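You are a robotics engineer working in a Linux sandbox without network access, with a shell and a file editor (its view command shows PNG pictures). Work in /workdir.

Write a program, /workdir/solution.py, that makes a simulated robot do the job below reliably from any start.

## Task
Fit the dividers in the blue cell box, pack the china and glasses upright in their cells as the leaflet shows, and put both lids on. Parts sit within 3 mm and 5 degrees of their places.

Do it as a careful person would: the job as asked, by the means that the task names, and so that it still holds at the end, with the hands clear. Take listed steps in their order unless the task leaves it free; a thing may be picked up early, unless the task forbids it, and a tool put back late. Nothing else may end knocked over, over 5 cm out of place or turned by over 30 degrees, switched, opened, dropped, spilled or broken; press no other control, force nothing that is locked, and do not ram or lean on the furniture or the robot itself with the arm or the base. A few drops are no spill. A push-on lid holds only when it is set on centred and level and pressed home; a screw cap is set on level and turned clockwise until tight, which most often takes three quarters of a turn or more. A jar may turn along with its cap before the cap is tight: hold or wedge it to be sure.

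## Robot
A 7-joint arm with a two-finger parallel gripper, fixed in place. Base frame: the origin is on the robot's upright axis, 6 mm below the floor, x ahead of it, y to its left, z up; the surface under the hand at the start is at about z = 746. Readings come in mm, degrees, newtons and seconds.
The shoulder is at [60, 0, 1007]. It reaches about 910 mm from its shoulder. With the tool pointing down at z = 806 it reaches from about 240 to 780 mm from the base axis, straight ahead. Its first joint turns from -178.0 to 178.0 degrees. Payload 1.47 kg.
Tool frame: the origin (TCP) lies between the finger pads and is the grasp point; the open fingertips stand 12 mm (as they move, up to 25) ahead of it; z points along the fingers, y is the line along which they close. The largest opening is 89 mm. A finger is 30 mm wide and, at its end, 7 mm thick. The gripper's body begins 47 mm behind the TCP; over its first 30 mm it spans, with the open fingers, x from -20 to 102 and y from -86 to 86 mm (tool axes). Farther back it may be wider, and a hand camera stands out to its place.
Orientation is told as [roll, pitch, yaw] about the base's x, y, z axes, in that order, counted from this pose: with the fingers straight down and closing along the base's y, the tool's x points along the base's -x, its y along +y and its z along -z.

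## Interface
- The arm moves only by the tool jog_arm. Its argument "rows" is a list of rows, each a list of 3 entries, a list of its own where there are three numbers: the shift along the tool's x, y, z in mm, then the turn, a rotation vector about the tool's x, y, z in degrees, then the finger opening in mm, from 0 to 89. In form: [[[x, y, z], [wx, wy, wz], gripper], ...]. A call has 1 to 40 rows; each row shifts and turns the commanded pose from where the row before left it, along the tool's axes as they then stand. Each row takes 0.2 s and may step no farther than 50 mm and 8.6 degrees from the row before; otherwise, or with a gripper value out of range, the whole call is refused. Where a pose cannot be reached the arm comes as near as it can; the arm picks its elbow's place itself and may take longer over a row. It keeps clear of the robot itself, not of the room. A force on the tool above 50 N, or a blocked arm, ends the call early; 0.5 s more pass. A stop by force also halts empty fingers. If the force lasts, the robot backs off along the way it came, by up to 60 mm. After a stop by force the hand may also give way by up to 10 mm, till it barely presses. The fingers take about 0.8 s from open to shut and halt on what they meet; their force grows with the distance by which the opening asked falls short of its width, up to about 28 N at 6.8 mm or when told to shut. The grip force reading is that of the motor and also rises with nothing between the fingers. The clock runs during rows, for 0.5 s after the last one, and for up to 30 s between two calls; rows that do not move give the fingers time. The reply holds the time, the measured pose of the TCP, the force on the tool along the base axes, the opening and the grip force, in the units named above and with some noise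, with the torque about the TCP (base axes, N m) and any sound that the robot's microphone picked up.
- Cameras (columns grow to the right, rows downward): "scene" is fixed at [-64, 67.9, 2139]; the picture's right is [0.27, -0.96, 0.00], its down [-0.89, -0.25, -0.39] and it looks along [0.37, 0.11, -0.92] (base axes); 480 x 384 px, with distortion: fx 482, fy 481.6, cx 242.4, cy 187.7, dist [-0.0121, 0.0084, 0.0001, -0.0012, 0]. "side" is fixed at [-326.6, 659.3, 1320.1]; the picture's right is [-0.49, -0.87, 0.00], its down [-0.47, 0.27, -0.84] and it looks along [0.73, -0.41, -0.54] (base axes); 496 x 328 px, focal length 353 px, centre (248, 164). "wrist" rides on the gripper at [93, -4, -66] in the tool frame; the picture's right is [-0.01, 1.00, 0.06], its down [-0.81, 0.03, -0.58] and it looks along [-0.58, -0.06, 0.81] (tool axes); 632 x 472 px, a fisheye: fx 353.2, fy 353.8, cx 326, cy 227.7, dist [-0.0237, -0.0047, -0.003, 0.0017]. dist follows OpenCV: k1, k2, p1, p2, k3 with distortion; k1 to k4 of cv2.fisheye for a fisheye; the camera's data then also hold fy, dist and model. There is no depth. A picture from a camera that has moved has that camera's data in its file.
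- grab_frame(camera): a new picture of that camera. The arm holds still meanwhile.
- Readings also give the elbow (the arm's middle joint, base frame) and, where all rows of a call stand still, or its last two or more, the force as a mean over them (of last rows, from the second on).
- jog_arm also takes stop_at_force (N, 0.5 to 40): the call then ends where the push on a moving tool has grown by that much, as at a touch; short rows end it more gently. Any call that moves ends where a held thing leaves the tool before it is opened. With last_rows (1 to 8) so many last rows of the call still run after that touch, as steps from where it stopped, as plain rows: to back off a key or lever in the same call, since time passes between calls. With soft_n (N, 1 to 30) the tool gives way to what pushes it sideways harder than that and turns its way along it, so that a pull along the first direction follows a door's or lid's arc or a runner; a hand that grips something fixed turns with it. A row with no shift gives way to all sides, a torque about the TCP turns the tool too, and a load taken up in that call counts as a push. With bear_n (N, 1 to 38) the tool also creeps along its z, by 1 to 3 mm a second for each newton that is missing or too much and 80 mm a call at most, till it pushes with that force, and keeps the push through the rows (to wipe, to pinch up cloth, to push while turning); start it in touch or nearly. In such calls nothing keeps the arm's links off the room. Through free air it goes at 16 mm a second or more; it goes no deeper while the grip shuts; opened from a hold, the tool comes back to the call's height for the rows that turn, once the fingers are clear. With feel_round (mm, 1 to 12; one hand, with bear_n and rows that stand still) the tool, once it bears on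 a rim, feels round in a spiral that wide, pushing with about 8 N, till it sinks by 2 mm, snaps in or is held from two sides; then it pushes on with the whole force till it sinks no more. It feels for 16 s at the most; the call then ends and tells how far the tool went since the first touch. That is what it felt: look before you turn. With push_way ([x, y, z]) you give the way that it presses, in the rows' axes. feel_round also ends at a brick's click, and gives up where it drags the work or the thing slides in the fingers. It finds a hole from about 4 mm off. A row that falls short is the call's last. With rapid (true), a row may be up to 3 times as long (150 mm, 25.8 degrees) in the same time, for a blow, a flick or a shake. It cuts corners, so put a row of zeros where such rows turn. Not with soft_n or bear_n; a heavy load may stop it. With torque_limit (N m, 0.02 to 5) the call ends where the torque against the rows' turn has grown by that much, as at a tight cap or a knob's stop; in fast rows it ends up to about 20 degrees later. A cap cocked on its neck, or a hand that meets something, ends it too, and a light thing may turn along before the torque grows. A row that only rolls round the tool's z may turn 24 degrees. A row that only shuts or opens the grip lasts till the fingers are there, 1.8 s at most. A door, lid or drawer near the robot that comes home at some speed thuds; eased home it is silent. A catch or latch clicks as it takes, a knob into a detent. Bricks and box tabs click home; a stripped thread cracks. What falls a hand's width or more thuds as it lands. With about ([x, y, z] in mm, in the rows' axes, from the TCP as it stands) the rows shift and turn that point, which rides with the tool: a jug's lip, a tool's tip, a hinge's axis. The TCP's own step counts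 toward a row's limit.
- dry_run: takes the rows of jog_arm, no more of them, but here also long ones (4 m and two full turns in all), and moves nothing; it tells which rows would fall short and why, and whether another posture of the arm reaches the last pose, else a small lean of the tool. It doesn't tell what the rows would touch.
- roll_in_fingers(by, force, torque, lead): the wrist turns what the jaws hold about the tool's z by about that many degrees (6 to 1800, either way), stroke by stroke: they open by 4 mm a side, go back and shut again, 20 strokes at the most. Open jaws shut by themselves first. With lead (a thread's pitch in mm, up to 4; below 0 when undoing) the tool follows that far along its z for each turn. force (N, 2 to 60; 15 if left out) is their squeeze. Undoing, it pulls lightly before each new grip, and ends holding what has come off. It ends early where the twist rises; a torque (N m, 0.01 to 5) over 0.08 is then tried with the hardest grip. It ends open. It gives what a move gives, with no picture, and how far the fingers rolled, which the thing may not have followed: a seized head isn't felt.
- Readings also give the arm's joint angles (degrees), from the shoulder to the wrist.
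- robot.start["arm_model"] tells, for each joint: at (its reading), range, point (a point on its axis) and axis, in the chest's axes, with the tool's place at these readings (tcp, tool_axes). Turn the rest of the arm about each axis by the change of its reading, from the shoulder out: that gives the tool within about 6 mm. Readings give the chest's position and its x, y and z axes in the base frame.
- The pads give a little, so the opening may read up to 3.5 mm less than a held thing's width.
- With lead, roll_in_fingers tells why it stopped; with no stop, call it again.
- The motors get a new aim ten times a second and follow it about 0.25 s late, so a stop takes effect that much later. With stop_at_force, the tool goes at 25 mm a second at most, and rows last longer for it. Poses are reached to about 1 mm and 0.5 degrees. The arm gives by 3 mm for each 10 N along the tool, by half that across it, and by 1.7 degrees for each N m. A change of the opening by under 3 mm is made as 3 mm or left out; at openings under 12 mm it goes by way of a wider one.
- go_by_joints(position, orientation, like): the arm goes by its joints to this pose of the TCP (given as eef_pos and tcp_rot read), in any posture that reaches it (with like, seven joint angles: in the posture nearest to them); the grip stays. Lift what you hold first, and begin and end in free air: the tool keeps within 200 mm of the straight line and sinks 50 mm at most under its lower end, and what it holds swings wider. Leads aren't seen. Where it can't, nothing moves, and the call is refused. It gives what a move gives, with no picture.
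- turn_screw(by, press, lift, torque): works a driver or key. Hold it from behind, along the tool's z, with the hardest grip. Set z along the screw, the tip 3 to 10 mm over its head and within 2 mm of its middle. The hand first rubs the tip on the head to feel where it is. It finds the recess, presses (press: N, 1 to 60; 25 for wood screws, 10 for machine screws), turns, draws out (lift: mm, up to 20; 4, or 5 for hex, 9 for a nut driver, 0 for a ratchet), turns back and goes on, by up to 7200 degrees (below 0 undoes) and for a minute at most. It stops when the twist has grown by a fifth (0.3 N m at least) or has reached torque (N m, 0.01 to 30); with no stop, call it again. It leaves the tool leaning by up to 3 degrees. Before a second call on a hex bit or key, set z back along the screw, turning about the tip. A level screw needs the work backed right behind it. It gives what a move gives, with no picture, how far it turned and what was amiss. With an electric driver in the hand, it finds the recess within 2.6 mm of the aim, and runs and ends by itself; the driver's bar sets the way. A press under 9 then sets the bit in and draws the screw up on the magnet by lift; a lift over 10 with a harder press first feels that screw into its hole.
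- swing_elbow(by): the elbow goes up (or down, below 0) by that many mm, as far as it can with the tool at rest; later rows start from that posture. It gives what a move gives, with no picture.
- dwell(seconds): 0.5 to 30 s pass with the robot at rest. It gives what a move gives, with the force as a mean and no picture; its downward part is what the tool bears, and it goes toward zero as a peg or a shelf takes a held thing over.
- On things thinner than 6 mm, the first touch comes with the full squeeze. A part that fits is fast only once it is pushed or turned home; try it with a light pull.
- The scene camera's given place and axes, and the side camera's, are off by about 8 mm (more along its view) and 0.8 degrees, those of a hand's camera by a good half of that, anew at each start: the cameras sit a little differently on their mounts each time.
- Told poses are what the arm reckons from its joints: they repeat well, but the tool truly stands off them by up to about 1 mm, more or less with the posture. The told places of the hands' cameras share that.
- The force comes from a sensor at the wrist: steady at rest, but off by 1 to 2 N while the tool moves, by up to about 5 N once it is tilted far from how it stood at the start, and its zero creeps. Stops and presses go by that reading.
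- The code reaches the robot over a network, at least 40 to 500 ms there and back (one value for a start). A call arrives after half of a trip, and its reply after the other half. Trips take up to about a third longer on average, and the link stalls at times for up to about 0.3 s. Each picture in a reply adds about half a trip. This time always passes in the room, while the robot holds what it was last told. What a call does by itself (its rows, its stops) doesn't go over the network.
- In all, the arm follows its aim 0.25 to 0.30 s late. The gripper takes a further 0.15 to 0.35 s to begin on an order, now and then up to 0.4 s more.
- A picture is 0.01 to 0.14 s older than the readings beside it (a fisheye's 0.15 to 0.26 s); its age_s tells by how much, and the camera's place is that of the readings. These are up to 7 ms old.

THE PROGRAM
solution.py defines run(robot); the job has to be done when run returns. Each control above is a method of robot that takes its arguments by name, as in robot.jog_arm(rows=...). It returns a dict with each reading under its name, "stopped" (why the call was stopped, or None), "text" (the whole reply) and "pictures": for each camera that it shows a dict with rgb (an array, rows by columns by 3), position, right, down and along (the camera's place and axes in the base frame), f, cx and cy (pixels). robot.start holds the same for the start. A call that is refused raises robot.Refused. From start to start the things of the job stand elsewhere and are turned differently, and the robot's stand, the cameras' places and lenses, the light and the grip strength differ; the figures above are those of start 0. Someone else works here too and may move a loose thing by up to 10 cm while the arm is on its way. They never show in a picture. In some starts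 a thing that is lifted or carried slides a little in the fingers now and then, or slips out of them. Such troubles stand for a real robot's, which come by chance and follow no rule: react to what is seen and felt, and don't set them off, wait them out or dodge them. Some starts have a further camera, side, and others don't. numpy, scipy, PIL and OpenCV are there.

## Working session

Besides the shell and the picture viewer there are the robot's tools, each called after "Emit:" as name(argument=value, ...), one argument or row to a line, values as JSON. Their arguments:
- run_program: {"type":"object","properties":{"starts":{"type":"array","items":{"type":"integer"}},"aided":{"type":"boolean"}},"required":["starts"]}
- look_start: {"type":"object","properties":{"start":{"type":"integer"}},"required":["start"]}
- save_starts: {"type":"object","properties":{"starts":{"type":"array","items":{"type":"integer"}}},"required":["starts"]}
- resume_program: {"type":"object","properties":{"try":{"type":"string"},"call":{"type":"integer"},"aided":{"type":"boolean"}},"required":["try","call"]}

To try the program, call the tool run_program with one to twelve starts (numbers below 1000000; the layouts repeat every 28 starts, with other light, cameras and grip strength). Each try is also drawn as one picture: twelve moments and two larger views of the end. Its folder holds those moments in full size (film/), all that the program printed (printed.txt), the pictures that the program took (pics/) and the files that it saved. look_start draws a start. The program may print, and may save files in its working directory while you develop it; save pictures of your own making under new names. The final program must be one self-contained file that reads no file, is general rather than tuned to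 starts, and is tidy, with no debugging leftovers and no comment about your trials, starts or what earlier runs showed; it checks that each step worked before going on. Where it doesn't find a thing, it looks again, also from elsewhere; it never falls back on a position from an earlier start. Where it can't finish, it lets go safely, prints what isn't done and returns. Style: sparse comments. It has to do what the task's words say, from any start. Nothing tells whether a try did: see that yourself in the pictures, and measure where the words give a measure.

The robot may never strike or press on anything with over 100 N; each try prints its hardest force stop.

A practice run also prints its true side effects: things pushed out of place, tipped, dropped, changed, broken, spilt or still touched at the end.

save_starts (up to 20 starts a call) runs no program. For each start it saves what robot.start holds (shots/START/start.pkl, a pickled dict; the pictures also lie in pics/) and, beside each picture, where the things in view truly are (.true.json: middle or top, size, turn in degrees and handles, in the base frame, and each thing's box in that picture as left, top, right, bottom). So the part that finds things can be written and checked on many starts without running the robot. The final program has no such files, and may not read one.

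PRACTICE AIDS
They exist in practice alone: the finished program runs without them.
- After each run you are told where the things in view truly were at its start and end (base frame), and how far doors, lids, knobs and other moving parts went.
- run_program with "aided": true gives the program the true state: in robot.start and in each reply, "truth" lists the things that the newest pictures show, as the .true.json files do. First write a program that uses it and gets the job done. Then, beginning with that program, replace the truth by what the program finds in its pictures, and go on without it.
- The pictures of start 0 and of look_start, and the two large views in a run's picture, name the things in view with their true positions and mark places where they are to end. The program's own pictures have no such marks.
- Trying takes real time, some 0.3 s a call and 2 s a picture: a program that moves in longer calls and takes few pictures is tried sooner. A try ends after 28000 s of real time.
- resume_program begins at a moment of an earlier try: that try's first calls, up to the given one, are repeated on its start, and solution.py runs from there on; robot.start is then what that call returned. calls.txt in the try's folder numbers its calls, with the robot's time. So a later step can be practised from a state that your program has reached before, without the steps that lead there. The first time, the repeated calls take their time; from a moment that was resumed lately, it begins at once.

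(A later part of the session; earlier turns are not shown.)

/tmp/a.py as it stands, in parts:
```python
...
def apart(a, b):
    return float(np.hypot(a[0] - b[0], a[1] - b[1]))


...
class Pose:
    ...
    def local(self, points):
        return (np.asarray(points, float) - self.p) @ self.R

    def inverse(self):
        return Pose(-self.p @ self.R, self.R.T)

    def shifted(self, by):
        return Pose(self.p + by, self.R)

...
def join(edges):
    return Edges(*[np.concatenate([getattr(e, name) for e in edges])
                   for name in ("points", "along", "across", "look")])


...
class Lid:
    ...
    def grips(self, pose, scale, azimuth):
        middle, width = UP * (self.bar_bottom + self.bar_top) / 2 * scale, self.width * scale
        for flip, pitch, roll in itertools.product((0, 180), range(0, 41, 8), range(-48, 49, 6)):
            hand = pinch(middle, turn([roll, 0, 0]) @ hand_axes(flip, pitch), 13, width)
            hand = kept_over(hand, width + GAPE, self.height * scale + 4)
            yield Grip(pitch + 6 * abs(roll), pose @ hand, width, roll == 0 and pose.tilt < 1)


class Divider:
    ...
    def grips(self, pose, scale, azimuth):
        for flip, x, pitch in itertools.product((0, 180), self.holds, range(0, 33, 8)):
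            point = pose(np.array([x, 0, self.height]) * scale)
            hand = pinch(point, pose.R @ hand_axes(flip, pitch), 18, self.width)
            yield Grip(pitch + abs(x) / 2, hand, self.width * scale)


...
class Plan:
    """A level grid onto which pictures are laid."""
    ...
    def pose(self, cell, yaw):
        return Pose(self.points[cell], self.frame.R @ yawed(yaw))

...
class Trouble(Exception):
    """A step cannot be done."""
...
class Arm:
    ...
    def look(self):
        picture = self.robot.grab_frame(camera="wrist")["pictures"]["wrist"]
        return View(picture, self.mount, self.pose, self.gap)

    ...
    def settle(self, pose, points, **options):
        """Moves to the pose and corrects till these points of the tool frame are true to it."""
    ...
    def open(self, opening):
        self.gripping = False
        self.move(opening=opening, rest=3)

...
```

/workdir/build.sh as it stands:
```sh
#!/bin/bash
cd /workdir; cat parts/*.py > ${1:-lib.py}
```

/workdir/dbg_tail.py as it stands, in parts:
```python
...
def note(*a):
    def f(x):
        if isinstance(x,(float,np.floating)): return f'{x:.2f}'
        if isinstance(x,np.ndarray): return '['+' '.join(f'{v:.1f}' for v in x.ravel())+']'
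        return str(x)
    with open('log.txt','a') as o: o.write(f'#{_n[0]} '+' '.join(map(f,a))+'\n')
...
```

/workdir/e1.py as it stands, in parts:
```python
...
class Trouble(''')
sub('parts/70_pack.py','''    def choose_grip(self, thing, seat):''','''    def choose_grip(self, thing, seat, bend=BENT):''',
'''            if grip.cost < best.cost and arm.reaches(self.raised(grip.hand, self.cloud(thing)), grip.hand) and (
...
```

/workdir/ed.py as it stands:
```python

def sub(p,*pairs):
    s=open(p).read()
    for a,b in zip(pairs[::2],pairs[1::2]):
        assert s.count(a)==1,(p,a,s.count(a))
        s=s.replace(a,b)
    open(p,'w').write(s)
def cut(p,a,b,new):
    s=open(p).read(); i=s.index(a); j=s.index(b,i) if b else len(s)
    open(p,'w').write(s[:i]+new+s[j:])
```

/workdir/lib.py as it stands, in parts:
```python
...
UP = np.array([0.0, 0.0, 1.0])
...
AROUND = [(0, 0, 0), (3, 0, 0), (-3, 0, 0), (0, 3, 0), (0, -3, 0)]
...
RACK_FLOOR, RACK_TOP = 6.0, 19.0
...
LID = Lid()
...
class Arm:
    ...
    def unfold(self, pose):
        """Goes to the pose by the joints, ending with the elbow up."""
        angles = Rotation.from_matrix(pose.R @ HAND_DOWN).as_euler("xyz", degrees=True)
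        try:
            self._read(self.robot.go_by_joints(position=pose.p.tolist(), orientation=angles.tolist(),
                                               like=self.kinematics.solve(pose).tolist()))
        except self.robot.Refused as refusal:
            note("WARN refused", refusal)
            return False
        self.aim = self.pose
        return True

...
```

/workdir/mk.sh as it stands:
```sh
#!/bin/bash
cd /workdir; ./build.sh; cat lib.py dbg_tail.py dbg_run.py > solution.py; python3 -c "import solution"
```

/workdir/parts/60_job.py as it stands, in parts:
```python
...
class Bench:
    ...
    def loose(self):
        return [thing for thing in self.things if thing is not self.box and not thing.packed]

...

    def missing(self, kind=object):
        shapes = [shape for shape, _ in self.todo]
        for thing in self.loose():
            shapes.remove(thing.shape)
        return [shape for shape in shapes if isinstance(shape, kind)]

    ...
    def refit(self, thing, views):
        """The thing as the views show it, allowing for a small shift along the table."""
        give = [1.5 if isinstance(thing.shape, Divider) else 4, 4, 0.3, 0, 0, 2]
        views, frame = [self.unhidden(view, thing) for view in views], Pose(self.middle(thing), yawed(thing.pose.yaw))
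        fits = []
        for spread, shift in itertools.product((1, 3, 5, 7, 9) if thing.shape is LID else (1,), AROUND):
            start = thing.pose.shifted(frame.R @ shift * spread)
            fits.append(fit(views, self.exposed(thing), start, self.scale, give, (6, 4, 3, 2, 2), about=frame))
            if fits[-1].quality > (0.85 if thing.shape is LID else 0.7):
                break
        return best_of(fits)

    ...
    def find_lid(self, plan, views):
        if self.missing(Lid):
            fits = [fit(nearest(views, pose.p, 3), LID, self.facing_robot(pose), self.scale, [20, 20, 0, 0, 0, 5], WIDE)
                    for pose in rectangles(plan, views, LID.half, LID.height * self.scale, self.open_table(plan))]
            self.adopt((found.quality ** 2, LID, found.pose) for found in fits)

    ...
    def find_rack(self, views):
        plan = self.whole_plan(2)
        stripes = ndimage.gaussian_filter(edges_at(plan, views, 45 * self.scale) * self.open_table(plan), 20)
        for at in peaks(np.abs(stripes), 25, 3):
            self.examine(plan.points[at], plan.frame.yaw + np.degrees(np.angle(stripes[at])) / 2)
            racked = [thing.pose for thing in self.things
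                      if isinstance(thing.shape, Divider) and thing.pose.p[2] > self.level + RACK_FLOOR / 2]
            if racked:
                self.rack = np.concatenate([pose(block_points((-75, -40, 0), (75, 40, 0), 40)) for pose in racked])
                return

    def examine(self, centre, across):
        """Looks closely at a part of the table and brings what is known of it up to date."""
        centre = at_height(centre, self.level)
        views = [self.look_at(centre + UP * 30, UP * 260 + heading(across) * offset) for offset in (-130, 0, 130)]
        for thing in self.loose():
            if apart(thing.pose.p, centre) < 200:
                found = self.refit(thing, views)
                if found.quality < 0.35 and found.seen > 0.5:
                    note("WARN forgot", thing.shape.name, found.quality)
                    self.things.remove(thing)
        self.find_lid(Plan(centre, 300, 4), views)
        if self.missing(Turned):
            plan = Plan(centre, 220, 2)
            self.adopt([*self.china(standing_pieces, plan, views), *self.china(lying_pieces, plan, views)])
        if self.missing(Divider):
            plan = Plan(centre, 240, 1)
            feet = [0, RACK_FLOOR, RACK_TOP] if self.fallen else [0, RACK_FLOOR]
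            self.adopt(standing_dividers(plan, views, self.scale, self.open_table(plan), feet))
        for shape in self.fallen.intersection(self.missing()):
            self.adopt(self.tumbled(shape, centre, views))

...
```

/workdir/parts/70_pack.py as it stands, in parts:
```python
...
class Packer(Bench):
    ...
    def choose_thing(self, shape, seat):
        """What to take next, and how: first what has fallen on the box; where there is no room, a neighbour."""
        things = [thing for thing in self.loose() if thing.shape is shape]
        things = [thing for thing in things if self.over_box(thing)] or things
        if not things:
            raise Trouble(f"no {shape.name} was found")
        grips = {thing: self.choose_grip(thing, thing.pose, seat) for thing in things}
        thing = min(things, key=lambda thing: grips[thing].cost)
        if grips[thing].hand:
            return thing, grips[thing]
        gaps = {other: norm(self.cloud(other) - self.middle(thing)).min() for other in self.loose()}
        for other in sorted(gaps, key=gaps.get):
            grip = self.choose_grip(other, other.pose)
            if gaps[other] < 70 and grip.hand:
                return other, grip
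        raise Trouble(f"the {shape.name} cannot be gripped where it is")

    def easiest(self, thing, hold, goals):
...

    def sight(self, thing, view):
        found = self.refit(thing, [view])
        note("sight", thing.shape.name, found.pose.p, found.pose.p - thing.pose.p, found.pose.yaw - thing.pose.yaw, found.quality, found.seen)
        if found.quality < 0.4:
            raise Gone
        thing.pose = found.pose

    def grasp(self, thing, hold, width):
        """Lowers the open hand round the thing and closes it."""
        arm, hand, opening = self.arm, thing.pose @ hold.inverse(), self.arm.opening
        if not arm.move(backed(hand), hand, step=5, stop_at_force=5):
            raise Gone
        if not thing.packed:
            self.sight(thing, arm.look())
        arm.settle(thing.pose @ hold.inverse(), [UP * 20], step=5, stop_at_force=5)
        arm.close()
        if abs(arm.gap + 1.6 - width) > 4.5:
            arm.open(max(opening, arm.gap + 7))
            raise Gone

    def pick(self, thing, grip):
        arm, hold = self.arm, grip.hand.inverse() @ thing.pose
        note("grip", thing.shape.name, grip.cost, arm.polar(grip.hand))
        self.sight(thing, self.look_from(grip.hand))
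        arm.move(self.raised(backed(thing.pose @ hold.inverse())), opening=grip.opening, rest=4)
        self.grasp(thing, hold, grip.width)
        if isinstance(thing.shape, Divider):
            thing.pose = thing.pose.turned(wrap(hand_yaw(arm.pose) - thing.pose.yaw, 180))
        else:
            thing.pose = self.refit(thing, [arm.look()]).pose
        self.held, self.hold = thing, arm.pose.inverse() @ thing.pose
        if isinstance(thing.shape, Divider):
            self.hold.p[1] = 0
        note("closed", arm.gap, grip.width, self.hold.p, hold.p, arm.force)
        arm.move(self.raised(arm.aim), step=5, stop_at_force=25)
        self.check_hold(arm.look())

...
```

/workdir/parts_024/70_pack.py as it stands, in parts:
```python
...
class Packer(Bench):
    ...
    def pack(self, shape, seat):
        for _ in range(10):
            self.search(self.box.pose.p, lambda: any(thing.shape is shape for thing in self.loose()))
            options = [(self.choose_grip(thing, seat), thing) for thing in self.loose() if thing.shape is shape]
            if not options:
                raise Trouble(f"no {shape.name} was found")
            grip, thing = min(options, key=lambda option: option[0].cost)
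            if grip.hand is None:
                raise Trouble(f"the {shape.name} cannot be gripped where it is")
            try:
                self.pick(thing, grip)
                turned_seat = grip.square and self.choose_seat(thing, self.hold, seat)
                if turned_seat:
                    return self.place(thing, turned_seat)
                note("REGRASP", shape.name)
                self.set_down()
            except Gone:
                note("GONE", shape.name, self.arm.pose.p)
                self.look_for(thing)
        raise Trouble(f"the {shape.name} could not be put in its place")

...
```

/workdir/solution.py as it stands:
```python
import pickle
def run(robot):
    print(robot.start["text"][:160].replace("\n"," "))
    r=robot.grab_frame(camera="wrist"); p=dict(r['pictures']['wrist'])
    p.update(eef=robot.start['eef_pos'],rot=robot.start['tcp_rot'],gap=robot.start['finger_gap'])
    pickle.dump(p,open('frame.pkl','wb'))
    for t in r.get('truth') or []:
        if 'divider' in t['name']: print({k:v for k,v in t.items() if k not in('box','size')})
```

```bash
cd /workdir && cat parts/10_view.py parts/30_find.py
```

```text
# ---------------------------------------------------------------- pictures

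class View:
    """A picture with its camera. mount is the shared correction of the told camera pose."""

    def __init__(self, picture, mount=None, hand=None, gap=89.0):
        self.rgb = np.ascontiguousarray(picture["rgb"]).astype(np.float32)
        axes = np.array([picture[k] for k in ("right", "down", "along")], float).T
        self.told = Pose(np.array(picture["position"], float), turn(turn_of(axes)))
        self.focal = np.array([picture["f"], picture.get("fy", picture["f"])], float)
        self.centre = np.array([picture["cx"], picture["cy"]], float)
        self.fisheye = picture.get("model") == "fisheye"
        self.dist = np.array(picture.get("dist", np.zeros(5)), float)
        self.hand, self.gap = hand, gap
        self.remount(np.zeros(6) if mount is None else mount)
        red, green, blue = np.moveaxis(cv2.GaussianBlur(self.rgb, (0, 0), 0.7), -1, 0)
        self.tones = np.dstack([(red + green + blue) / 3, 1.5 * (red - green),
                                1.2 * ((red + green) / 2 - blue)])
        self.clear = np.zeros(self.rgb.shape[:2], np.float32)
        if hand is not None:
            self.mask_gripper()

    def remount(self, mount):
        self.pose = self.told.nudged(mount)

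    def mask_gripper(self):
        self.clear[2:-2, 2:-2] = 1
        black = (cv2.blur(self.rgb.max(axis=2), (3, 3)) < 9).astype(np.uint8)
        _, labels = cv2.connectedComponents(black)
        corners = [k for k in labels[[0, 0, -1, -1], [0, -1, 0, -1]] if k]
        self.clear[cv2.dilate(np.isin(labels, corners).astype(np.uint8), np.ones((13, 13))) > 0] = 0
        for low, high in finger_blocks(self.gap) + [(np.array([-40, -60, -90]), np.array([30, 60, -45]))]:
            self.hide(self.hand(block_points(low - 1.5, high + 1.5, 12)))

    def hide(self, points):
        hull = cv2.convexHull(self.project(points).round().astype(np.int32))
        cv2.fillConvexPoly(self.clear, hull, 0.0)

    def without(self, clouds):
        view = copy.copy(self)
        view.clear = self.clear.copy()
        for cloud in clouds:
            view.hide(cloud)
        return view

    def project(self, points):
        x, y, z = np.moveaxis(self.pose.local(points), -1, 0)
        k = self.dist
        if self.fisheye:
            r = np.hypot(x, y) + 1e-9
            t = np.arctan2(r, z)
            t2 = t * t
            gain = t * (1 + t2 * (k[0] + t2 * (k[1] + t2 * (k[2] + t2 * k[3])))) / r
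        else:
            z = np.maximum(z, 1.0)
            r2 = np.minimum((x * x + y * y) / (z * z), 2.0)
            gain = (1 + r2 * (k[0] + r2 * k[1])) / z
        return np.stack([x * gain, y * gain], -1) * self.focal + self.centre

    def sees(self, points):
        return sample(self.clear, self.project(points)) > 0.99


def sample(image, pixels):
    flat = np.asarray(pixels, np.float32).reshape(-1, 2)
    padded = np.concatenate([flat, np.zeros((1024 - len(flat) % 1024, 2), np.float32)])
    values = cv2.remap(image, padded.reshape(-1, 1024, 2), None, cv2.INTER_LINEAR)
    return values.reshape(len(padded), -1)[:len(flat)].reshape(np.shape(pixels)[:-1] + image.shape[2:])


# ---------------------------------------------------------------- fitting outlines

STEP, FALLING, RISING, DARK_LINE = range(4)
WIDE = (11, 8, 6, 4, 3, 2)
AROUND = [(0, 0, 0), (3, 0, 0), (-3, 0, 0), (0, 3, 0), (0, -3, 0)]


@dataclass
class Edges:
    """Points on an outline, with the way along it, the way across it and the look expected."""
    points: np.ndarray
    along: np.ndarray
    across: np.ndarray
    look: np.ndarray

    def __getitem__(self, keep):
        return Edges(self.points[keep], self.along[keep], self.across[keep], self.look[keep])

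    def __len__(self):
        return len(self.points)


def join(edges):
    return Edges(*[np.concatenate([getattr(e, name) for e in edges])
                   for name in ("points", "along", "across", "look")])


def line(a, b, across, look=STEP, step=4.0):
    a, b = np.array(a, float), np.array(b, float)
    n = max(2, int(norm(b - a) / step) + 1)
    return Edges(np.linspace(a, b, n), np.tile(unit(b - a), (n, 1)),
                 np.tile(np.array(across, float), (n, 1)), np.full(n, look))


def circle(radius, z):
    angles = np.linspace(0, 2 * np.pi, int(radius * 3) + 8, endpoint=False)
    out = np.c_[np.cos(angles), np.sin(angles), 0 * angles]
    return Edges(out * radius + UP * z, np.cross(UP, out), out, np.full(len(out), STEP))


def trace(view, edges, pose, scale, reach):
    """Looks across each model point for its edge: pixels, normals, strengths, and which are in view."""
    points = pose(edges.points * scale)
    pixels = view.project(points)
    along = unit(view.project(points + edges.along @ pose.R.T) - pixels)
    normals = along[:, ::-1] * [1, -1]
    side = np.sum((view.project(points + edges.across @ pose.R.T) - pixels) * normals, -1)
    normals *= np.where(side < 0, -1, 1)[:, None]
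    offsets = np.arange(-reach - 4, reach + 4.1, 0.5)
    grid = pixels[:, None] + offsets[:, None] * normals[:, None]
    profile = sum(sample(view.tones, grid + k * along[:, None]) for k in (-1.5, 0, 1.5)) / 3
    slope = profile[:, 10:-6] - profile[:, 6:-10]
    grey = profile[..., 0]
    valley = np.minimum(grey[:, 16:], grey[:, :-16]) - (grey[:, 6:-10] + grey[:, 8:-8] + grey[:, 10:-6]) / 3
    size = norm(slope)
    response = np.choose(edges.look[:, None], [size, size * (slope[..., 0] < 0), size * (slope[..., 0] > 0),
                                               np.maximum(valley, 0)])
    clear = sample(view.clear, grid[:, 8:-8]) > 0.99
    response = response * clear / (grey.mean(1, keepdims=True) + 25)
    offsets = offsets[8:-8]
    peaks = np.zeros_like(response)
    inner = response[:, 1:-1]
    peaks[:, 1:-1] = inner * ((inner >= response[:, 2:]) & (inner >= response[:, :-2])
                              & clear[:, 2:] & clear[:, :-2])
    best = np.argmax(np.sqrt(peaks) * np.exp(-0.5 * (offsets / reach) ** 2), 1).clip(1, len(offsets) - 2)
    rows = np.arange(len(best))
    before, top, after = (response[rows, best + k] for k in (-1, 0, 1))
    shift = offsets[best] + np.clip(0.25 * (after - before) / (2 * top - before - after + 1e-9), -0.25, 0.25)
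    strength = np.clip((peaks[rows, best] - 0.015) / 0.06, 0, 1)
    visible = clear[:, len(offsets) // 2]
    return pixels + shift[:, None] * normals, normals, strength * visible, visible


@dataclass
class Fit:
    pose: Pose
    scale: float
    mount: np.ndarray
    quality: float
    seen: float


def best_of(fits):
    return max(fits, key=lambda found: found.quality)


def fit(views, shape, pose, scale, give, reaches=(8, 5, 3, 2, 2), stretch=0.0, mount=None, about=None):
    """Moves a shape onto its edges in the views.

    give holds how far each of the pose's six parts may go, in its own axes or in the frame about. With
    stretch the scale is fitted too, and with mount the camera's seat. quality is the share of the outline found.
    """
    sigma = np.r_[give, stretch, np.zeros(6) if mount is None else [5, 5, 8, 0.5, 0.5, 0.5]]
    free = np.flatnonzero(sigma)
    state = np.r_[np.zeros(7), np.zeros(6) if mount is None else mount]

    def placed(state):
        if mount is not None:
            for view in views:
                view.remount(state[7:])
        return pose.nudged_about(about, state) if about else pose.nudged(state), scale + state[6]

    def misses(state):
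        at, size = placed(state)
        return np.concatenate([np.sum((view.project(at(edges.points * size)) - pixels) * normals, -1)
                               for view, edges, (pixels, normals, _, _) in zip(views, outlines, traces)])

    for reach in reaches:
        at, size = placed(state)
        outlines = [shape.edges(at.local(view.pose.p) / size) for view in views]
        traces = [trace(view, edges, at, size, reach) for view, edges in zip(views, outlines)]
        strength = np.concatenate([t[2] for t in traces])
        miss = misses(state)
        slopes = np.array([(misses(state + 1e-3 * sigma * np.eye(13)[k]) - miss) * 1e3 for k in free]).T
        step = np.zeros(len(free))
        for width in np.array([0.6, 0.45, 0.35, 0.3, 0.25]) * reach:
            weighted = slopes.T * (strength / (1 + ((miss + slopes @ step) / width) ** 2) ** 2)
            step = -np.linalg.solve(weighted @ slopes + 2 * np.eye(len(free)),
                                    weighted @ miss + 2 * state[free] / sigma[free])
        state[free] += step * sigma[free]
    visible = np.concatenate([t[3] for t in traces])
    found = np.sum(strength * np.exp(-0.5 * misses(state) ** 2))
    return Fit(*placed(state), state[7:], float(found / max(visible.sum(), 20)), float(visible.mean()))


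# ---------------------------------------------------------------- finding things

class Plan:
    """A level grid onto which pictures are laid."""

    def __init__(self, centre, half, cell, yaw=0.0):
        self.cell, self.frame = cell, Pose(np.array(centre, float), yawed(yaw))
        self.half = np.ceil(np.broadcast_to(half, 2) / cell)
        x, y = np.meshgrid(*[np.arange(-n, n + 1) * cell for n in self.half])
        self.points = self.frame(np.dstack([x, y, 0 * x]))

    def cells(self, points):
        return self.frame.local(points)[..., :2] / self.cell + self.half

    def place(self, cells):
        flat = (np.asarray(cells, float) - self.half) * self.cell
        return self.frame(np.concatenate([flat, 0 * flat[..., :1]], -1))

    def pose(self, cell, yaw):
        return Pose(self.points[cell], self.frame.R @ yawed(yaw))

    def inside(self, points, margin=0.0):
        """The cells that lie at least margin within the points' hull; a margin below 0 widens it."""
        mask = np.zeros(self.points.shape[:2], np.uint8)
        if len(points):
            cv2.fillConvexPoly(mask, cv2.convexHull(self.cells(points).round().astype(np.int32)), 1)
        depth = cv2.distanceTransform(mask, cv2.DIST_L2, 5) - cv2.distanceTransform(1 - mask, cv2.DIST_L2, 5)
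        return depth > margin / self.cell

    def lay(self, view, image, lift=0.0):
        pixels = view.project(self.points + UP * lift)
        return sample(image, pixels), cv2.erode((sample(view.clear, pixels) > 0.99).astype(np.uint8), None) > 0


def edge_field(tones, blur, level):
    """Edges as complex numbers: size up to 1, angle twice that of the edge's normal."""
    tones = cv2.GaussianBlur(tones, (0, 0), blur)
    light = cv2.GaussianBlur(tones[..., 0], (0, 0), 3) + 25
    slope = cv2.Sobel(tones, cv2.CV_32F, 1, 0) + 1j * cv2.Sobel(tones, cv2.CV_32F, 0, 1)
    field = np.sum(slope ** 2, -1) / (8 * light) ** 2
    return field / (np.abs(field) + level ** 2)


def peaks(score, spacing, count):
    rows, columns = np.nonzero((score == ndimage.maximum_filter(score, spacing)) & (score > 0))
    order = np.argsort(-score[rows, columns])[:count]
    return list(zip(rows[order], columns[order]))


def warmth(rgb):
    return np.log((rgb[..., 0] + 10) / (rgb[..., 2] + 10))


def otsu(values):
    level, _ = cv2.threshold(np.clip(values * 128 + 64, 0, 255).astype(np.uint8), 0, 1, cv2.THRESH_OTSU)
    return (level - 64) / 128


def mosaic(plan, views):
    """Each place as the steepest views of it show it."""
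    total, weights = 0.0, 1e-9
    for view in views:
        colour, clear = plan.lay(view, view.rgb)
        weight = clear * unit(view.pose.p - plan.points)[..., 2] ** 12
        total, weights = total + colour * weight[..., None], weights + weight
    return (total / weights[..., None]).astype(np.float32), weights > 1e-3


def table_span(view, shoulder):
    """The first and last bearing from the shoulder at which the scene camera shows the wooden top."""
    azimuths = np.arange(-160, 161, 2.0)
    points = [[at_height(shoulder + r * heading(a), ROUGH_TABLE) for a in azimuths] for r in range(400, 900, 20)]
    warm = warmth(cv2.GaussianBlur(view.rgb, (0, 0), 1))
    wooden = azimuths[np.sum(sample(warm, view.project(points)) > otsu(warm), 0) >= 3]
    return wooden.min(), wooden.max()


def largest_outline(mask, opening):
    mask = cv2.morphologyEx(mask.astype(np.uint8), cv2.MORPH_OPEN, np.ones((opening, opening)))
    outlines, _ = cv2.findContours(mask, cv2.RETR_EXTERNAL, cv2.CHAIN_APPROX_SIMPLE)
    return max(outlines, key=cv2.contourArea, default=None)


def table_and_leaflet(plan, views, known, shoulder):
    """The corners of the table top, and points on the leaflet, which leans back from its foot."""
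    picture, seen = mosaic(plan, [view.without(known) for view in views])
    warm = warmth(cv2.blur(picture, (3, 3)))
    wood = seen & (warm > otsu(warm[seen]))
    corners = cv2.boxPoints(cv2.minAreaRect(largest_outline(wood, 7)))
    sheet = largest_outline(plan.inside(plan.place(corners), 30) & seen & ~wood, 11)
    if sheet is None:
        return plan.place(corners), np.zeros((0, 3))
    outline = plan.place(cv2.approxPolyDP(cv2.convexHull(sheet), 3, True)[:, 0])
    back = heading(bearing(outline.mean(0) - shoulder))
    sides = [(a, b) for a, b in zip(outline, np.roll(outline, 1, 0)) if ((a + b) / 2 - outline.mean(0)) @ back < 0]
    a, b = max(sides, key=lambda side: abs(np.cross(side[1] - side[0], back)[2]))
    slope = np.cross(UP, unit(b - a))
    slope = UP + 0.55 * slope * np.sign(slope @ back)
    foot = line(a - 15 * unit(b - a), b + 15 * unit(b - a), UP, step=12).points
    return plan.place(corners), np.concatenate([foot + slope * z for z in range(0, 280, 12)])


def edges_at(plan, views, lift):
    """The edges on which the views agree when they are laid out at that height."""
    total, weights = 0.0, 0.05
    for view in views:
        tones, clear = plan.lay(view, view.tones, lift)
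        weight = ndimage.binary_erosion(clear, iterations=2) * unit(view.pose.p - plan.points)[..., 2] ** 4
        total, weights = total + edge_field(tones, 0.6, 0.012 * plan.cell) * weight, weights + weight
    return total / weights


def rectangles(plan, views, half, lift, allowed):
    """Likely poses of a level rectangle that stands lift over the plan, best first."""
    field = ndimage.gaussian_filter(edges_at(plan, views, lift), 1.2)
    best, chosen = np.zeros(field.shape), np.zeros(field.shape)
    n = int(1.15 * np.hypot(*half) / plan.cell) + 1
    for yaw in range(0, 180, 4):
        across = (field * np.exp(-2j * np.radians(yaw))).real.astype(np.float32)
        for scale in (0.96, 1.04, 1.12):
            score = []
            for a, b, out in rim_sides(half, 0, 6):
                kernel = np.zeros((2 * n + 1, 2 * n + 1), np.float32)
                ends = (np.array([a, b]) @ yawed(yaw).T * scale / plan.cell + n)[:, :2].round().astype(int)
                cv2.line(kernel, *ends.tolist(), 1.0)
                score.append(cv2.filter2D(across, -1, kernel / kernel.sum()) * (1 if out[0] else -1))
            score = np.mean(score, 0) + np.min(score, 0)
            chosen[score > best] = yaw
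            best = np.maximum(best, score)
    return [plan.pose(at, chosen[at]) for at in peaks(best * allowed, 9, 4)]


def roundness(field, radius):
    n = int(radius) + 3
    offset = np.arange(-n, n + 1) + 1j * np.arange(-n, n + 1)[:, None]
    band = np.exp(-0.5 * ((np.abs(offset) - radius) / 0.8) ** 2)
    kernel = band / band.sum() * np.exp(2j * np.angle(offset))
    return cv2.filter2D(field.real, -1, kernel.real) + cv2.filter2D(field.imag, -1, kernel.imag)


def tint_at(views, points):
    """Red against green and green against blue, as logarithms, or None where no view shows the points' colour."""
    colours = np.concatenate([sample(view.rgb, view.project(points[view.sees(points)])) for view in views])
    colours = colours[colours.max(1, initial=0) < 248]
    return np.median(-np.diff(np.log(colours + 12)), 0) if len(colours) > 5 else None


def likeness(shape, views, pose, scale, white):
    """How well the colour at that pose suits the shape, from 0.65 to 1."""
    slanted = [view for view in views if unit(pose.local(view.pose.p))[2] < 0.96]
    ring = np.array([heading(angle) * 12 + UP * shape.belly for angle in range(0, 360, 15)])
    tint = tint_at(slanted or views, pose(ring * scale))
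    if tint is None:
        return 0.8
    excess = tint - white - np.clip(tint - white, *zip(shape.red, shape.yellow))
    return 0.65 + 0.35 * float(np.exp(-(norm(excess) / 0.1) ** 2))


def nearest(views, point, count):
    return sorted(views, key=lambda view: (not view.sees(point), apart(view.pose.p, point)))[:count]


def standing_pieces(plan, views, shapes, scale, white, allowed):
    """Guesses (score, shape, pose) at upright pieces of the shapes listed, a shape once for each piece."""
    fields = {z: edges_at(plan, views, z * scale) for z in {z for shape in shapes for _, z in shape.circles}}
    for shape in set(shapes):
        score = np.mean([roundness(fields[z], r * scale / plan.cell) for r, z in shape.circles], 0)
        places = []
        for at in peaks(score * allowed, 9, 40):
            pose = plan.pose(at, 0)
            near = nearest(views, pose(UP * shape.belly), 4)
            places.append((score[at] * likeness(shape, near, pose, scale, white) ** 2, pose, near))
        for _, pose, near in sorted(places, key=lambda place: -place[0])[:shapes.count(shape) + 4]:
            found = fit(near, shape, pose, scale, [5, 5, 0, 0, 0, 0], (5, 3, 2))
            yield found.quality * likeness(shape, near, found.pose, scale, white), shape, found.pose


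def lying_pieces(plan, views, shapes, scale, white, allowed):
    """The same for pieces on their sides."""
    field = ndimage.gaussian_filter(edges_at(plan, views, 19 * scale), 0.8)
    n = int(50 / plan.cell)
    for shape in set(shapes) - {POT_LID}:
        outline = shape.edges(shape.lying().local(UP * 1000))
        best, chosen = np.zeros(field.shape), np.zeros(field.shape)
        for yaw in range(0, 360, 8):
            points = (shape.lying()(outline.points) @ yawed(yaw).T * scale / plan.cell + n).round().astype(int)
            along = outline.along @ (yawed(yaw) @ shape.lying().R).T
            kernel = np.zeros((2 * n + 1, 2 * n + 1), complex)
            np.add.at(kernel, (points[:, 1], points[:, 0]), -(along[:, 0] + 1j * along[:, 1]) ** 2)
            score = cv2.filter2D(field.real, -1, kernel.real) + cv2.filter2D(field.imag, -1, kernel.imag)
            chosen[score > best] = yaw
            best = np.maximum(best, score)
        for at, flip, slope in itertools.product(peaks(best * allowed, 7, 4), (0, 180), (0, 7)):
            frame, rest = plan.pose(at, chosen[at] + flip), shape.lying(slope)
            near = nearest(views, frame.p, 3)
            found = fit(near, shape, frame @ Pose(rest.p * scale, rest.R), scale, [6, 4, 1, 0, 3, 8], about=frame)
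            yield found.quality * likeness(shape, near, found.pose, scale, white), shape, found.pose


def tumbled_poses(plan, views, shape, scale, attitudes, top):
    """Likely poses of a shape in any of these attitudes, with its middle up to top over the plan, best first."""
    middle = UP * shape.height * scale / 2
    n = int(norm(hull_of(shape) * scale - middle).max() / plan.cell) + 2
    lifts = np.arange(-n, top / plan.cell + n) * plan.cell
    volumes = [np.complex64([ndimage.gaussian_filter(edges_at(plan, [view], z), 0.7) for z in lifts]) for view in views]
    size, places = np.array(volumes[0].shape) - 2 * n, []
    for R in attitudes:
        score, count = 0.0, 0
        for view, volume in zip(views, volumes):
            ray = view.pose.p - plan.frame.p - UP * top / 2
            edges = shape.edges((ray @ R + middle) / scale)
            edges = edges[::len(edges) // 40 + 1]
            along = edges.along @ R.T
            along = unit(along - along[:, 2:] * ray / ray[2]) @ [1, 1j, 0]
            cells = ((edges.points * scale - middle) @ R.T / plan.cell + n).round().astype(int)
            for (x, y, z), weight in zip(cells, np.complex64(-along.conj() ** 2)):
                score = score + volume[z:z + size[0]:3, y:y + size[1], x:x + size[2]] * weight
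            count += len(edges)
        for at in peaks(score.real.max(0), 9, 3):
            point = plan.points[n:, n:][at] + UP * 3 * plan.cell * score.real.argmax(0)[at]
            places.append((score.real.max(0)[at] / count, Pose(point - R @ middle, R)))
    return [pose for _, pose in sorted(places, key=lambda place: -place[0])]


def leanings(tilts, step):
    return [turn(heading(angle) * tilt) for tilt in tilts
            for angle in np.linspace(0, 360, int(360 * np.sin(np.radians(tilt)) / step) + 1, endpoint=False)]


def strips(plan, views, lift, length, allowed, count):
    """Poses of thin, straight, level strips that stand lift over the plan, best first."""
    field = edges_at(plan, views, lift)
    size = field.shape[::-1]
    best, chosen = np.zeros(field.shape), np.zeros(field.shape)
    for yaw in np.arange(0, 180, 1.5):
        level = cv2.getRotationMatrix2D(tuple(plan.half), yaw, 1)
        rows = cv2.warpAffine(-(field * np.exp(-2j * np.radians(yaw))).real, level, size)
        score = cv2.warpAffine(cv2.blur(rows, (int(length / plan.cell), 5)), level, size, flags=cv2.WARP_INVERSE_MAP)
        chosen[score > best] = yaw
        best = np.maximum(best, score)
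    poses = []
    for at in peaks(best * allowed, 7, 300):
        if len(poses) < count and not any(in_line(pose, plan.points[at], 6) for pose in poses):
            poses.append(plan.pose(at, chosen[at]))
    return poses


def in_line(pose, point, margin):
    x, y, _ = np.abs(pose.local(point))
    return x < 130 and y < margin


def slide_to_ends(views, shape, pose, scale, span):
    """Shifts a divider lengthwise to where its ends show best; gives that pose and how well they show."""
    shifts = np.arange(-span, span + 0.1, 0.75)[:, None] * pose.R[:, 0]
    total, count = 0.0, 8
    for view in views:
        edges = shape.ends(pose.local(view.pose.p) / scale)
        points = pose(edges.points * scale) + shifts[:, None]
        pixels = view.project(points)
        along = unit(view.project(points + edges.along @ pose.R.T) - pixels)
        change = [norm(sample(view.tones, pixels + way) - sample(view.tones, pixels - way))
                  for way in (along[..., ::-1] * [1, -1], along)]
        step = (change[0] - change[1]) / (sample(view.tones, pixels)[..., 0] + 25)
        clear = sample(view.clear, pixels) > 0.99
        total, count = total + np.sum(clear * np.tanh(np.maximum(step, 0) / 0.12), 1), count + clear.sum(1)
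    best = np.argmax(total / count)
    return pose.shifted(shifts[best]), float((total / count)[best])


def standing_dividers(plan, views, scale, allowed, feet):
    """Guesses (score, shape, pose) at upright dividers that stand at these heights over the plan."""
    for foot in np.array(feet) * scale:
        for pose in strips(plan, views, foot + Divider.height * scale, 150 * scale, allowed, 14):
            pose = best_of(fit(views, SHORT, pose.nudged([0, y, foot, 0, 0, 0]), scale, [0, 2, 0.5, 0, 0, 1], (3, 2, 2))
                           for y in (-3, 0, 3)).pose
            for shape, weight in ((LONG, 1.15), (SHORT, 1.0)):
                slid, ends = slide_to_ends(views, shape, pose, scale, 45)
                found = fit(views, shape, slid, scale, [2, 2, 1, 0, 0, 1], (2, 2))
                if sample(np.float32(allowed), plan.cells(found.pose(hull_of(shape) * scale))).mean() > 0.85:
                    yield weight * (found.quality * ends) ** 0.8, shape, found.pose
```

```bash
cd /workdir && cp final_029.py solution.py && cat t70.py st.py mv.sh sh2.py; grep -n "divider\|grip\|closed" runs/030_start145/log.txt | head -60
```

```text
from dv import *
import re
lib.note=lambda *a:None
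for run in sys.argv[1:]:
  for l in open(run+'/log.txt'):
    m=re.match(r'#(\d+) sight (\w+ divider) \[([^\]]*)\]',l)
    if not m or not os.path.exists(f'{run}/k{int(m.group(1)):03d}.pkl'): continue
    n=int(m.group(1)); b=bench(run,n); v=kview(run,n); p=np.array(m.group(3).split(),float)
    th=min((t for t in b.things if t.shape.name==m.group(2)),key=lambda t:apart(t.pose.p,p))
    V=[b.unhidden(v,th)]; frame=Pose(b.middle(th),yawed(th.pose.yaw)); o=[]
    for y in (-8,-5,-3,0,3,5,8):
        f=fit(V,th.shape,th.pose.shifted(frame.R@[0,y,0]),b.scale,[1.5,4,.3,0,0,2],(6,4,3,2,2),about=frame)
        o.append('%5.1f:%.2f'%(frame.local(f.pose.p)[1],f.quality))
    print(run[-3:],n,m.group(2)[:5],'seen %.2f'%f.seen,' '.join(o))
from dv import *
import re,collections
def vecs(l): return [np.array(x.split(),float) for x in re.findall(r'\[([-\d. ]+)\]',l)]
for run in sorted(glob.glob('runs/'+sys.argv[1]+'*')):
    D=collections.defaultdict(list); first=False
    for l in open(run+'/log.txt'):
        w=l.split()
        if w[1]=='grip': first=True
        if w[1]=='closed': c=vecs(l)[0]-vecs(l)[1]
        if w[1]=='placed' and first:
            first=False; D[w[2]+('l' if w[3]=='lid' else '')].append(np.r_[vecs(l)[1][:2],c[0]])
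    print(run[-2:],' | '.join(k[:2]+' '+' '.join('%.1f,%.1f(%.1f)'%tuple(x) for x in v) for k,v in D.items() if k not in('long','short','boxl','potl','glass')))
#!/bin/bash
# mv.sh run a b : merged log
r=$(ls -d /workdir/runs/*$1 | tail -1)
cat $r/moves.txt $r/log.txt | awk -v a=$2 -v b=$3 '{n=substr($1,2)+0; if(n>=a&&n<=b) print n" "$0}' | sort -s -n -k1,1 | cut -d' ' -f2- | sed 's/the force on the tool changed by as much as was asked.*/TOUCH/; s/; the commanded.*//; s/\.0,/,/g; s/, /,/g; s/stopped in //' | cut -c1-${4:-200}
from dv import *
# sh2.py cols scale run:n,n,nr ...
ims=[];k=float(sys.argv[2])
for a in sys.argv[3:]:
    r,ns=a.split(':'); run=sorted(glob.glob('runs/*'+r))[-1]
    for n in ns.split(','):
        im=up(bgr(kview(run,n[:-1])),k) if n[-1]=='r' else overlay(kview(run,n),k)
        cv2.putText(im,run[5:],(5,14),0,.5,(0,255,255),1); ims.append(im)
mont(ims,int(sys.argv[1]),'v/m1.png')
20:#58 found long divider [518.2 113.7 738.0] 137.83 0.00 0.83
21:#58 found short divider [459.0 68.6 732.2] 126.58 0.00 0.79
22:#58 found long divider [551.8 151.0 738.0] 137.81 0.00 0.76
23:#58 found short divider [535.0 132.4 738.0] 137.81 0.00 0.75
24:#58 found short divider [501.2 95.3 738.0] 137.83 0.00 0.70
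26:#58 grip long divider 32.71 [514.6 17.1 786.9 120.7 0.0 0.0 0.0]
27:#61 sight long divider [551.8 150.7 738.0] [-0.1 -0.3 -0.0] -0.05 0.89 0.94
28:#64 sight long divider [552.0 151.2 738.0] [0.2 0.6 0.0] -0.12 0.81 0.55
29:#66 closed 4.20 4.01 [0.1 0.0 49.1] [0.0 0.0 48.9] [0.0 -0.5 -0.4]
36:#90 placed long divider [0.0 -0.3 0.3] [-0.0 -0.3 -0.3] [-0.0 0.1 -0.0] 0.84
37:#90 grip long divider 65.00 [472.2 13.9 786.8 303.9 0.0 0.0 0.0]
38:#93 sight long divider [518.6 113.7 738.0] [0.4 0.0 -0.0] -0.01 0.93 0.94
39:#96 sight long divider [519.0 113.5 738.0] [0.4 -0.2 -0.0] -0.10 0.88 0.53
40:#98 closed 4.20 4.01 [-0.4 0.0 49.1] [0.0 0.0 48.9] [-0.0 -0.4 -0.2]
46:#119 placed long divider [-0.2 -0.5 0.7] [0.2 -0.5 -0.7] [0.0 -0.1 0.0] 0.84
47:#119 grip short divider 0.00 [404.9 9.8 781.1 116.8 0.0 0.0 0.0]
48:#122 sight short divider [459.1 68.8 732.2] [0.1 0.2 0.0] -0.15 0.80 1.00
49:#125 sight short divider [459.1 69.1 732.2] [0.1 0.3 -0.0] 0.03 0.85 0.69
50:#127 closed 4.20 4.01 [-0.0 0.0 49.3] [0.0 0.0 48.9] [0.2 -0.5 -0.5]
56:#149 placed short divider [0.3 1.7 0.3] [1.7 0.3 -0.3] [-0.0 -0.3 -0.2] 0.84
57:#149 grip short divider 0.00 [493.2 15.6 786.8 122.2 0.0 0.0 -0.0]
58:#152 sight short divider [535.0 132.5 738.0] [0.0 0.1 0.0] -0.16 0.90 1.00
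59:#155 sight short divider [535.1 132.7 738.0] [0.1 0.2 -0.0] -0.20 0.77 0.68
60:#157 closed 4.20 4.01 [-0.4 0.0 49.0] [0.0 0.0 48.9] [0.2 -0.6 -0.4]
67:#180 placed short divider [0.0 -1.5 0.0] [-1.5 0.0 -0.0] [-0.0 -0.0 0.1] 0.86
68:#180 grip short divider 0.00 [451.5 12.2 786.8 125.6 0.0 0.0 -0.0]
69:#183 sight short divider [501.4 95.5 738.0] [0.2 0.2 0.0] -0.11 0.87 1.00
70:#186 sight short divider [501.6 95.6 738.0] [0.2 0.1 -0.0] -0.20 0.77 0.70
71:#188 closed 4.20 4.01 [0.3 0.0 49.0] [0.0 0.0 48.9] [0.1 -0.8 -0.5]
77:#209 placed short divider [0.2 -2.1 0.2] [-2.1 0.2 -0.2] [-0.0 -0.0 0.1] 0.84
78:#209 grip glass 0.00 [395.1 75.4 812.1 180.0 0.0 0.0 0.0]
81:#220 closed 35.70 36.50 [0.3 0.0 80.2] [0.0 0.0 80.6] [-0.3 -0.7 -0.6]
90:#238 grip glass 0.00 [634.1 89.3 812.1 180.0 0.0 0.0 -0.0]
93:#248 closed 33.80 36.50 [0.2 -0.4 80.3] [0.0 0.0 80.6] [-0.1 -0.3 -0.5]
102:#266 grip glass 0.00 [513.8 84.2 812.1 180.0 0.0 0.0 -0.0]
105:#275 closed 35.30 36.50 [-0.7 -0.3 80.3] [0.0 0.0 80.6] [-0.1 -0.7 -0.4]
114:#295 grip glass 0.00 [463.4 75.0 812.1 180.0 0.0 0.0 0.0]
117:#304 closed 36.10 36.50 [0.2 0.1 80.7] [0.0 0.0 80.6] [-0.4 -0.9 -0.3]
126:#324 grip egg cup 0.00 [649.2 68.1 802.1 180.0 0.0 0.0 0.0]
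130:#335 closed 38.80 40.72 [0.5 0.1 70.6] [0.0 0.0 70.6] [-0.5 -0.9 -0.4]
139:#353 grip egg cup 0.00 [590.4 69.3 802.1 180.0 0.0 0.0 0.0]
142:#362 closed 38.40 40.72 [-0.2 -0.5 70.5] [0.0 0.0 70.6] [-0.4 -0.8 -0.5]
151:#381 grip egg cup 0.00 [358.4 47.9 802.1 180.0 0.0 0.0 0.0]
154:#391 closed 38.40 40.72 [0.1 -0.2 70.4] [0.0 0.0 70.6] [-0.3 -1.0 -0.7]
163:#410 grip egg cup 16.00 [758.4 92.2 801.8 180.0 0.0 16.0 -0.0]
166:#419 closed 39.90 40.72 [-16.9 -0.2 67.7] [-16.8 0.0 68.3] [-0.4 -0.7 -0.7]
175:#439 grip salt shaker 0.00 [633.6 103.2 809.0 180.0 0.0 0.0 -0.0]
180:#455 grip salt shaker 0.00 [677.0 99.9 809.0 180.0 0.0 0.0 -0.0]
184:#466 closed 29.60 29.68 [-0.5 -0.5 77.8] [0.0 0.0 77.5] [-0.2 -0.5 -0.8]
193:#486 grip pepper shaker 0.00 [538.8 98.7 809.0 180.0 0.0 0.0 -0.0]
196:#495 closed 29.30 29.68 [-0.3 0.2 77.7] [0.0 0.0 77.5] [-0.1 -0.5 -0.9]
205:#515 grip vase 8.00 [727.3 77.6 813.7 180.0 0.0 8.0 -0.0]
208:#524 closed 24.70 24.87 [-10.5 0.4 81.9] [-10.4 0.0 81.5] [-0.1 -0.5 -0.6]
217:#544 grip pot 0.00 [377.8 65.2 801.1 180.0 0.0 0.0 -0.0]
220:#553 closed 39.90 40.52 [-0.2 0.2 69.2] [0.0 0.0 69.7] [-0.2 -0.5 -0.6]
253:#607 grip pot lid 0.00 [338.0 58.4 770.2 180.0 0.0 0.0 -0.0]
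256:#616 closed 14.40 14.78 [0.3 -0.1 39.1] [0.0 0.0 38.7] [-0.1 -0.3 -0.5]
266:#635 grip box lid 32.00 [764.6 24.1 824.8 235.8 0.0 32.0 -0.0]
269:#644 closed 15.20 15.24 [-45.0 0.7 82.2] [-44.0 0.0 82.5] [-0.1 -0.5 -0.4]
```

```bash
cd /workdir && cp -r parts parts_029 && cat > e2.py <<'EOF'
from ed import *
sub('parts/60_job.py',
'''        for spread, shift in itertools.product((1, 3, 5, 7, 9) if thing.shape is LID else (1,), AROUND):
''','''        spreads = {Lid: (1, 3, 5, 7, 9), Divider: (1, 2, 3)}.get(type(thing.shape), (1,))
        for spread, shift in itertools.product(spreads, AROUND):
''',
'''                    self.things.remove(thing)
        self.find_lid(Plan(centre, 300, 4), views)''','''                    self.things.remove(thing)
                elif found.quality > 0.7 and found.seen > 0.5:
                    thing.pose = found.pose
        self.find_lid(Plan(centre, 300, 4), views)''',
'''            racked = [thing.pose for thing in self.things
                      if isinstance(thing.shape, Divider) and thing.pose.p[2] > self.level + RACK_FLOOR / 2]
            if racked:
''','''            racked = [thing.pose for thing in self.dividers(racked=True)]
            if racked:
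''',
'''    def missing(self, kind=object):
''','''    def dividers(self, racked):
        return [thing for thing in self.loose() if isinstance(thing.shape, Divider)
                and (thing.pose.p[2] > self.level + RACK_FLOOR / 2) == racked]

    def missing(self, kind=object):
''')
sub('parts/70_pack.py',
'''        raise Trouble(f"the {shape.name} cannot be gripped where it is")
''','''        return thing, grips[thing]
''',
'''    def sight(self, thing, view):
''','''    def sight(self, thing, view, limit=np.inf):
''',
'''            raise Gone
        thing.pose = found.pose

    def grasp(''','''            raise Gone
        if apart(found.pose.p, thing.pose.p) < limit:
            thing.pose = found.pose

    def leeway(self, thing):
        """A slight shift of the grip, so that the rack is not nudged into a divider that stands free beside it."""
        free = self.dividers(racked=False) if thing in self.dividers(racked=True) else []
        return thing.pose.R[:, 1] * -0.9 * np.sign(sum(np.sign(thing.pose.local(other.pose.p)[1]) for other in free))

    def grasp(''',
'''            self.sight(thing, arm.look())
        arm.settle(thing.pose @ hold.inverse(), [UP * 20], step=5, stop_at_force=5)
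''','''            # From between the fingers a divider's two edges are easily taken for each other.
            self.sight(thing, arm.look(), 1.5 if isinstance(thing.shape, Divider) else np.inf)
        arm.settle(thing.pose.shifted(self.leeway(thing)) @ hold.inverse(), [UP * 20], step=5, stop_at_force=5)
''',
'''        arm, hold = self.arm, grip.hand.inverse() @ thing.pose
''','''        if grip.hand is None:
            raise Gone
        arm, hold = self.arm, grip.hand.inverse() @ thing.pose
''')
EOF
python3 e2.py
cat > final.py <<'EOF'
import glob, re, ast, sys
s=''.join(open(p).read() for p in sorted(glob.glob('parts/*.py')))
s=''.join(l for l in s.splitlines(True) if 'note(' not in l).replace(' as refusal:',':')
open(sys.argv[1] if len(sys.argv)>1 else 'solution.py','w').write(s)
tree=ast.parse(s)
for i,l in enumerate(s.splitlines(),1):
    if len(l)>120: print('long line',i,len(l))
names=[n.name for n in ast.walk(tree) if isinstance(n,(ast.FunctionDef,ast.ClassDef))]
names+=[n.id for n in ast.walk(tree) if isinstance(n,ast.Name) and isinstance(n.ctx,ast.Store)]
for n in sorted(set(names)):
    if len(re.findall(r'\b'+n+r'\b',s))<2 and not n.startswith('__') and n not in('run',): print('unused',n)
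print(len(s.splitlines()),'lines')
EOF
cat > t61.py <<'EOF'
import glob,sys,re,os
for run in sorted(glob.glob('runs/'+sys.argv[1]+'*')):
    if not os.path.exists(run+'/log.txt'): continue
    L=[l for l in open(run+'/log.txt') if ' placed ' in l and 'lid' in l]
    print(run[5:],' | '.join(re.sub(r'^#\d+ placed ','',l.strip()) for l in L))
EOF
python3 final.py /tmp/f.py && ./mk.sh && mkdir -p backup && cp final.py t61.py backup/
```

```text
1842 lines
```

```bash
cd /workdir && python3 - <<'EOF'
from ed import *
sub('parts/70_pack.py',
'''            self.hold.p[1] = 0
''','''            self.hold.p[1] = 0
            thing.pose = arm.pose @ self.hold
''')
EOF
./mk.sh; ls runs/030_start145 | grep -v '^k[0-9]'; ls runs/030_start145/film; cat runs/030_start145/printed.txt; sed -n 1,60p dv.py
```

```text
calls.txt
film
film.png
log.txt
moves.txt
pics
printed.txt
solution.py
start.pkl
00_0s.png
01_43s.png
02_98s.png
03_122s.png
04_186s.png
05_270s.png
06_384s.png
07_530s.png
08_733s.png
09_859s.png
10_1007s.png
11_1151s.png
#445 GONE salt shaker [-83.4 616.9 808.0]
import sys,pickle,glob,json,time; sys.path.insert(0,'/workdir')
from lib import *
from mont import mont
np.set_printoptions(precision=2,suppress=True,linewidth=200)
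def ld(f): return pickle.load(open(f,'rb'))
def up(a,k): return cv2.resize(a,None,fx=k,fy=k,interpolation=cv2.INTER_CUBIC)
def rot_of(rpy): return Rotation.from_euler('xyz',rpy,degrees=True).as_matrix()@HAND_DOWN
def view(f,mount=None,gap=89):
    p=ld(f); v=View(p,mount,Pose(np.array(p['eef']),rot_of(p['rot'])),p.get('gap',gap)); v.name=f.split('/')[-1]; return v
def bgr(v): return np.ascontiguousarray(v.rgb[...,::-1]).astype(np.uint8)
def dots(im,uv,k,col=(0,255,0),r=1):
    for u in np.asarray(uv).reshape(-1,2): cv2.circle(im,(int(round((u[0]+.5)*k-.5)),int(round((u[1]+.5)*k-.5))),r,col,-1)
def ortho(v,pose,xr,yr,res):
    X,Y=np.meshgrid(np.arange(xr[0],xr[1],res),np.arange(yr[1],yr[0],-res))
    uv=v.project(pose(np.stack([X,Y,0*X],-1))).astype(np.float32)
    return cv2.remap(bgr(v),uv,None,cv2.INTER_CUBIC)
def grid(im,xr,yr,res,st=10):
    o=im.copy()
    for x in range(int(np.ceil(xr[0]/st))*st,int(xr[1]),st):
        c=int(round((x-xr[0])/res)); cv2.line(o,(c,0),(c,im.shape[0]),(255,255,0),1)
    for y in range(int(np.ceil(yr[0]/st))*st,int(yr[1]),st):
        c=int(round((yr[1]-y)/res)); cv2.line(o,(0,c),(im.shape[1],c),(255,255,0),1)
    o=cv2.addWeighted(o,.35,im,.65,0)
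    for x in range(int(np.ceil(xr[0]/st))*st,int(xr[1]),st): cv2.putText(o,str(x),(int((x-xr[0])/res)+1,12),0,.4,(0,0,255),1)
    for y in range(int(np.ceil(yr[0]/st))*st,int(yr[1]),st): cv2.putText(o,str(y),(1,int((yr[1]-y)/res)-2),0,.4,(0,0,255),1)
    return o
def rays(v,uv):
    n=(np.asarray(uv,float)-v.centre)/v.focal; r=norm(n)+1e-12; t=r.copy(); k=v.dist
    for _ in range(8):
        t2=t*t; t=r/(1+t2*(k[0]+t2*(k[1]+t2*(k[2]+t2*k[3]))))
    return np.concatenate([n*(np.sin(t)/r)[...,None],np.cos(t)[...,None]],-1)@v.pose.R.T
import os
from tr import truth
SH=np.array([60.,0,1007])
def load(s,run=None):
    r=run or sorted(glob.glob(f'runs/*_start{s}/c1.pkl'))[-1][:-7]
    V=[view(f) for f in sorted(glob.glob(r+'/s[0-9].pkl'))]; C=[view(f) for f in sorted(glob.glob(r+'/[cf][0-9].pkl'))]
    if not os.path.exists(r+'/cal.pkl'):
        p,R,sc=ld(r+'/box.pkl')
        f=fit(C+sorted(V,key=lambda v:apart(v.pose.p,p))[:3],Box(),Pose(p,R),sc,[10,10,10,0,0,3],(10,7,5,3,2,2,2),0.05,np.zeros(6))
        pickle.dump((f.pose.p,f.pose.R,f.scale,f.mount,f.quality),open(r+'/cal.pkl','wb'))
    p,R,sc,m,q=ld(r+'/cal.pkl')
    for v in V+C: v.remount(m); v.mask_gripper()
    B=Pose(p,R)
    if B.local(SH)[1]>0: B=Pose(B.p,B.R@yawed(180))
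    return V,C,Fit(B,sc,m,q,1)
class Plot:
    def __init__(s,xr,yr,w=600,h=600,st=0.5):
        s.xr,s.yr,s.w,s.h=xr,yr,w,h; s.im=np.full((h,w,3),255,np.uint8)
        for x in np.arange(np.ceil(xr[0]/st)*st,xr[1],st): cv2.line(s.im,s.xy(x,yr[0]),s.xy(x,yr[1]),(220,)*3); cv2.putText(s.im,f'{x:g}',(s.xy(x,0)[0],h-3),0,.4,(0,0,0))
        for y in np.arange(np.ceil(yr[0]/st)*st,yr[1],st): cv2.line(s.im,s.xy(xr[0],y),s.xy(xr[1],y),(220,)*3); cv2.putText(s.im,f'{y:g}',(0,s.xy(0,y)[1]),0,.4,(0,0,0))
    def xy(s,x,y): return int((x-s.xr[0])/(s.xr[1]-s.xr[0])*s.w),int((s.yr[1]-y)/(s.yr[1]-s.yr[0])*s.h)
    def plot(s,x,y,m='.',color=(200,0,200)):
        if m=='.': cv2.circle(s.im,s.xy(x,y),2,color,-1)
        else: cv2.drawMarker(s.im,s.xy(x,y),color,cv2.MARKER_TILTED_CROSS if m=='x' else cv2.MARKER_SQUARE,7)
SHAPES={s.name:s for s in (Box(),LID,LONG,SHORT,GLASS,EGG_CUP,SALT,PEPPER,VASE,POT,POT_LID)}
def kview(run,n):
    n=min(ks(run),key=lambda k:abs(k-int(n)))
    f=f'{run}/k{int(n):03d}.pkl'; p=ld(f); v=view(f,p['mount']); v.state=p['state']; return v
def overlay(v,k=1):
```

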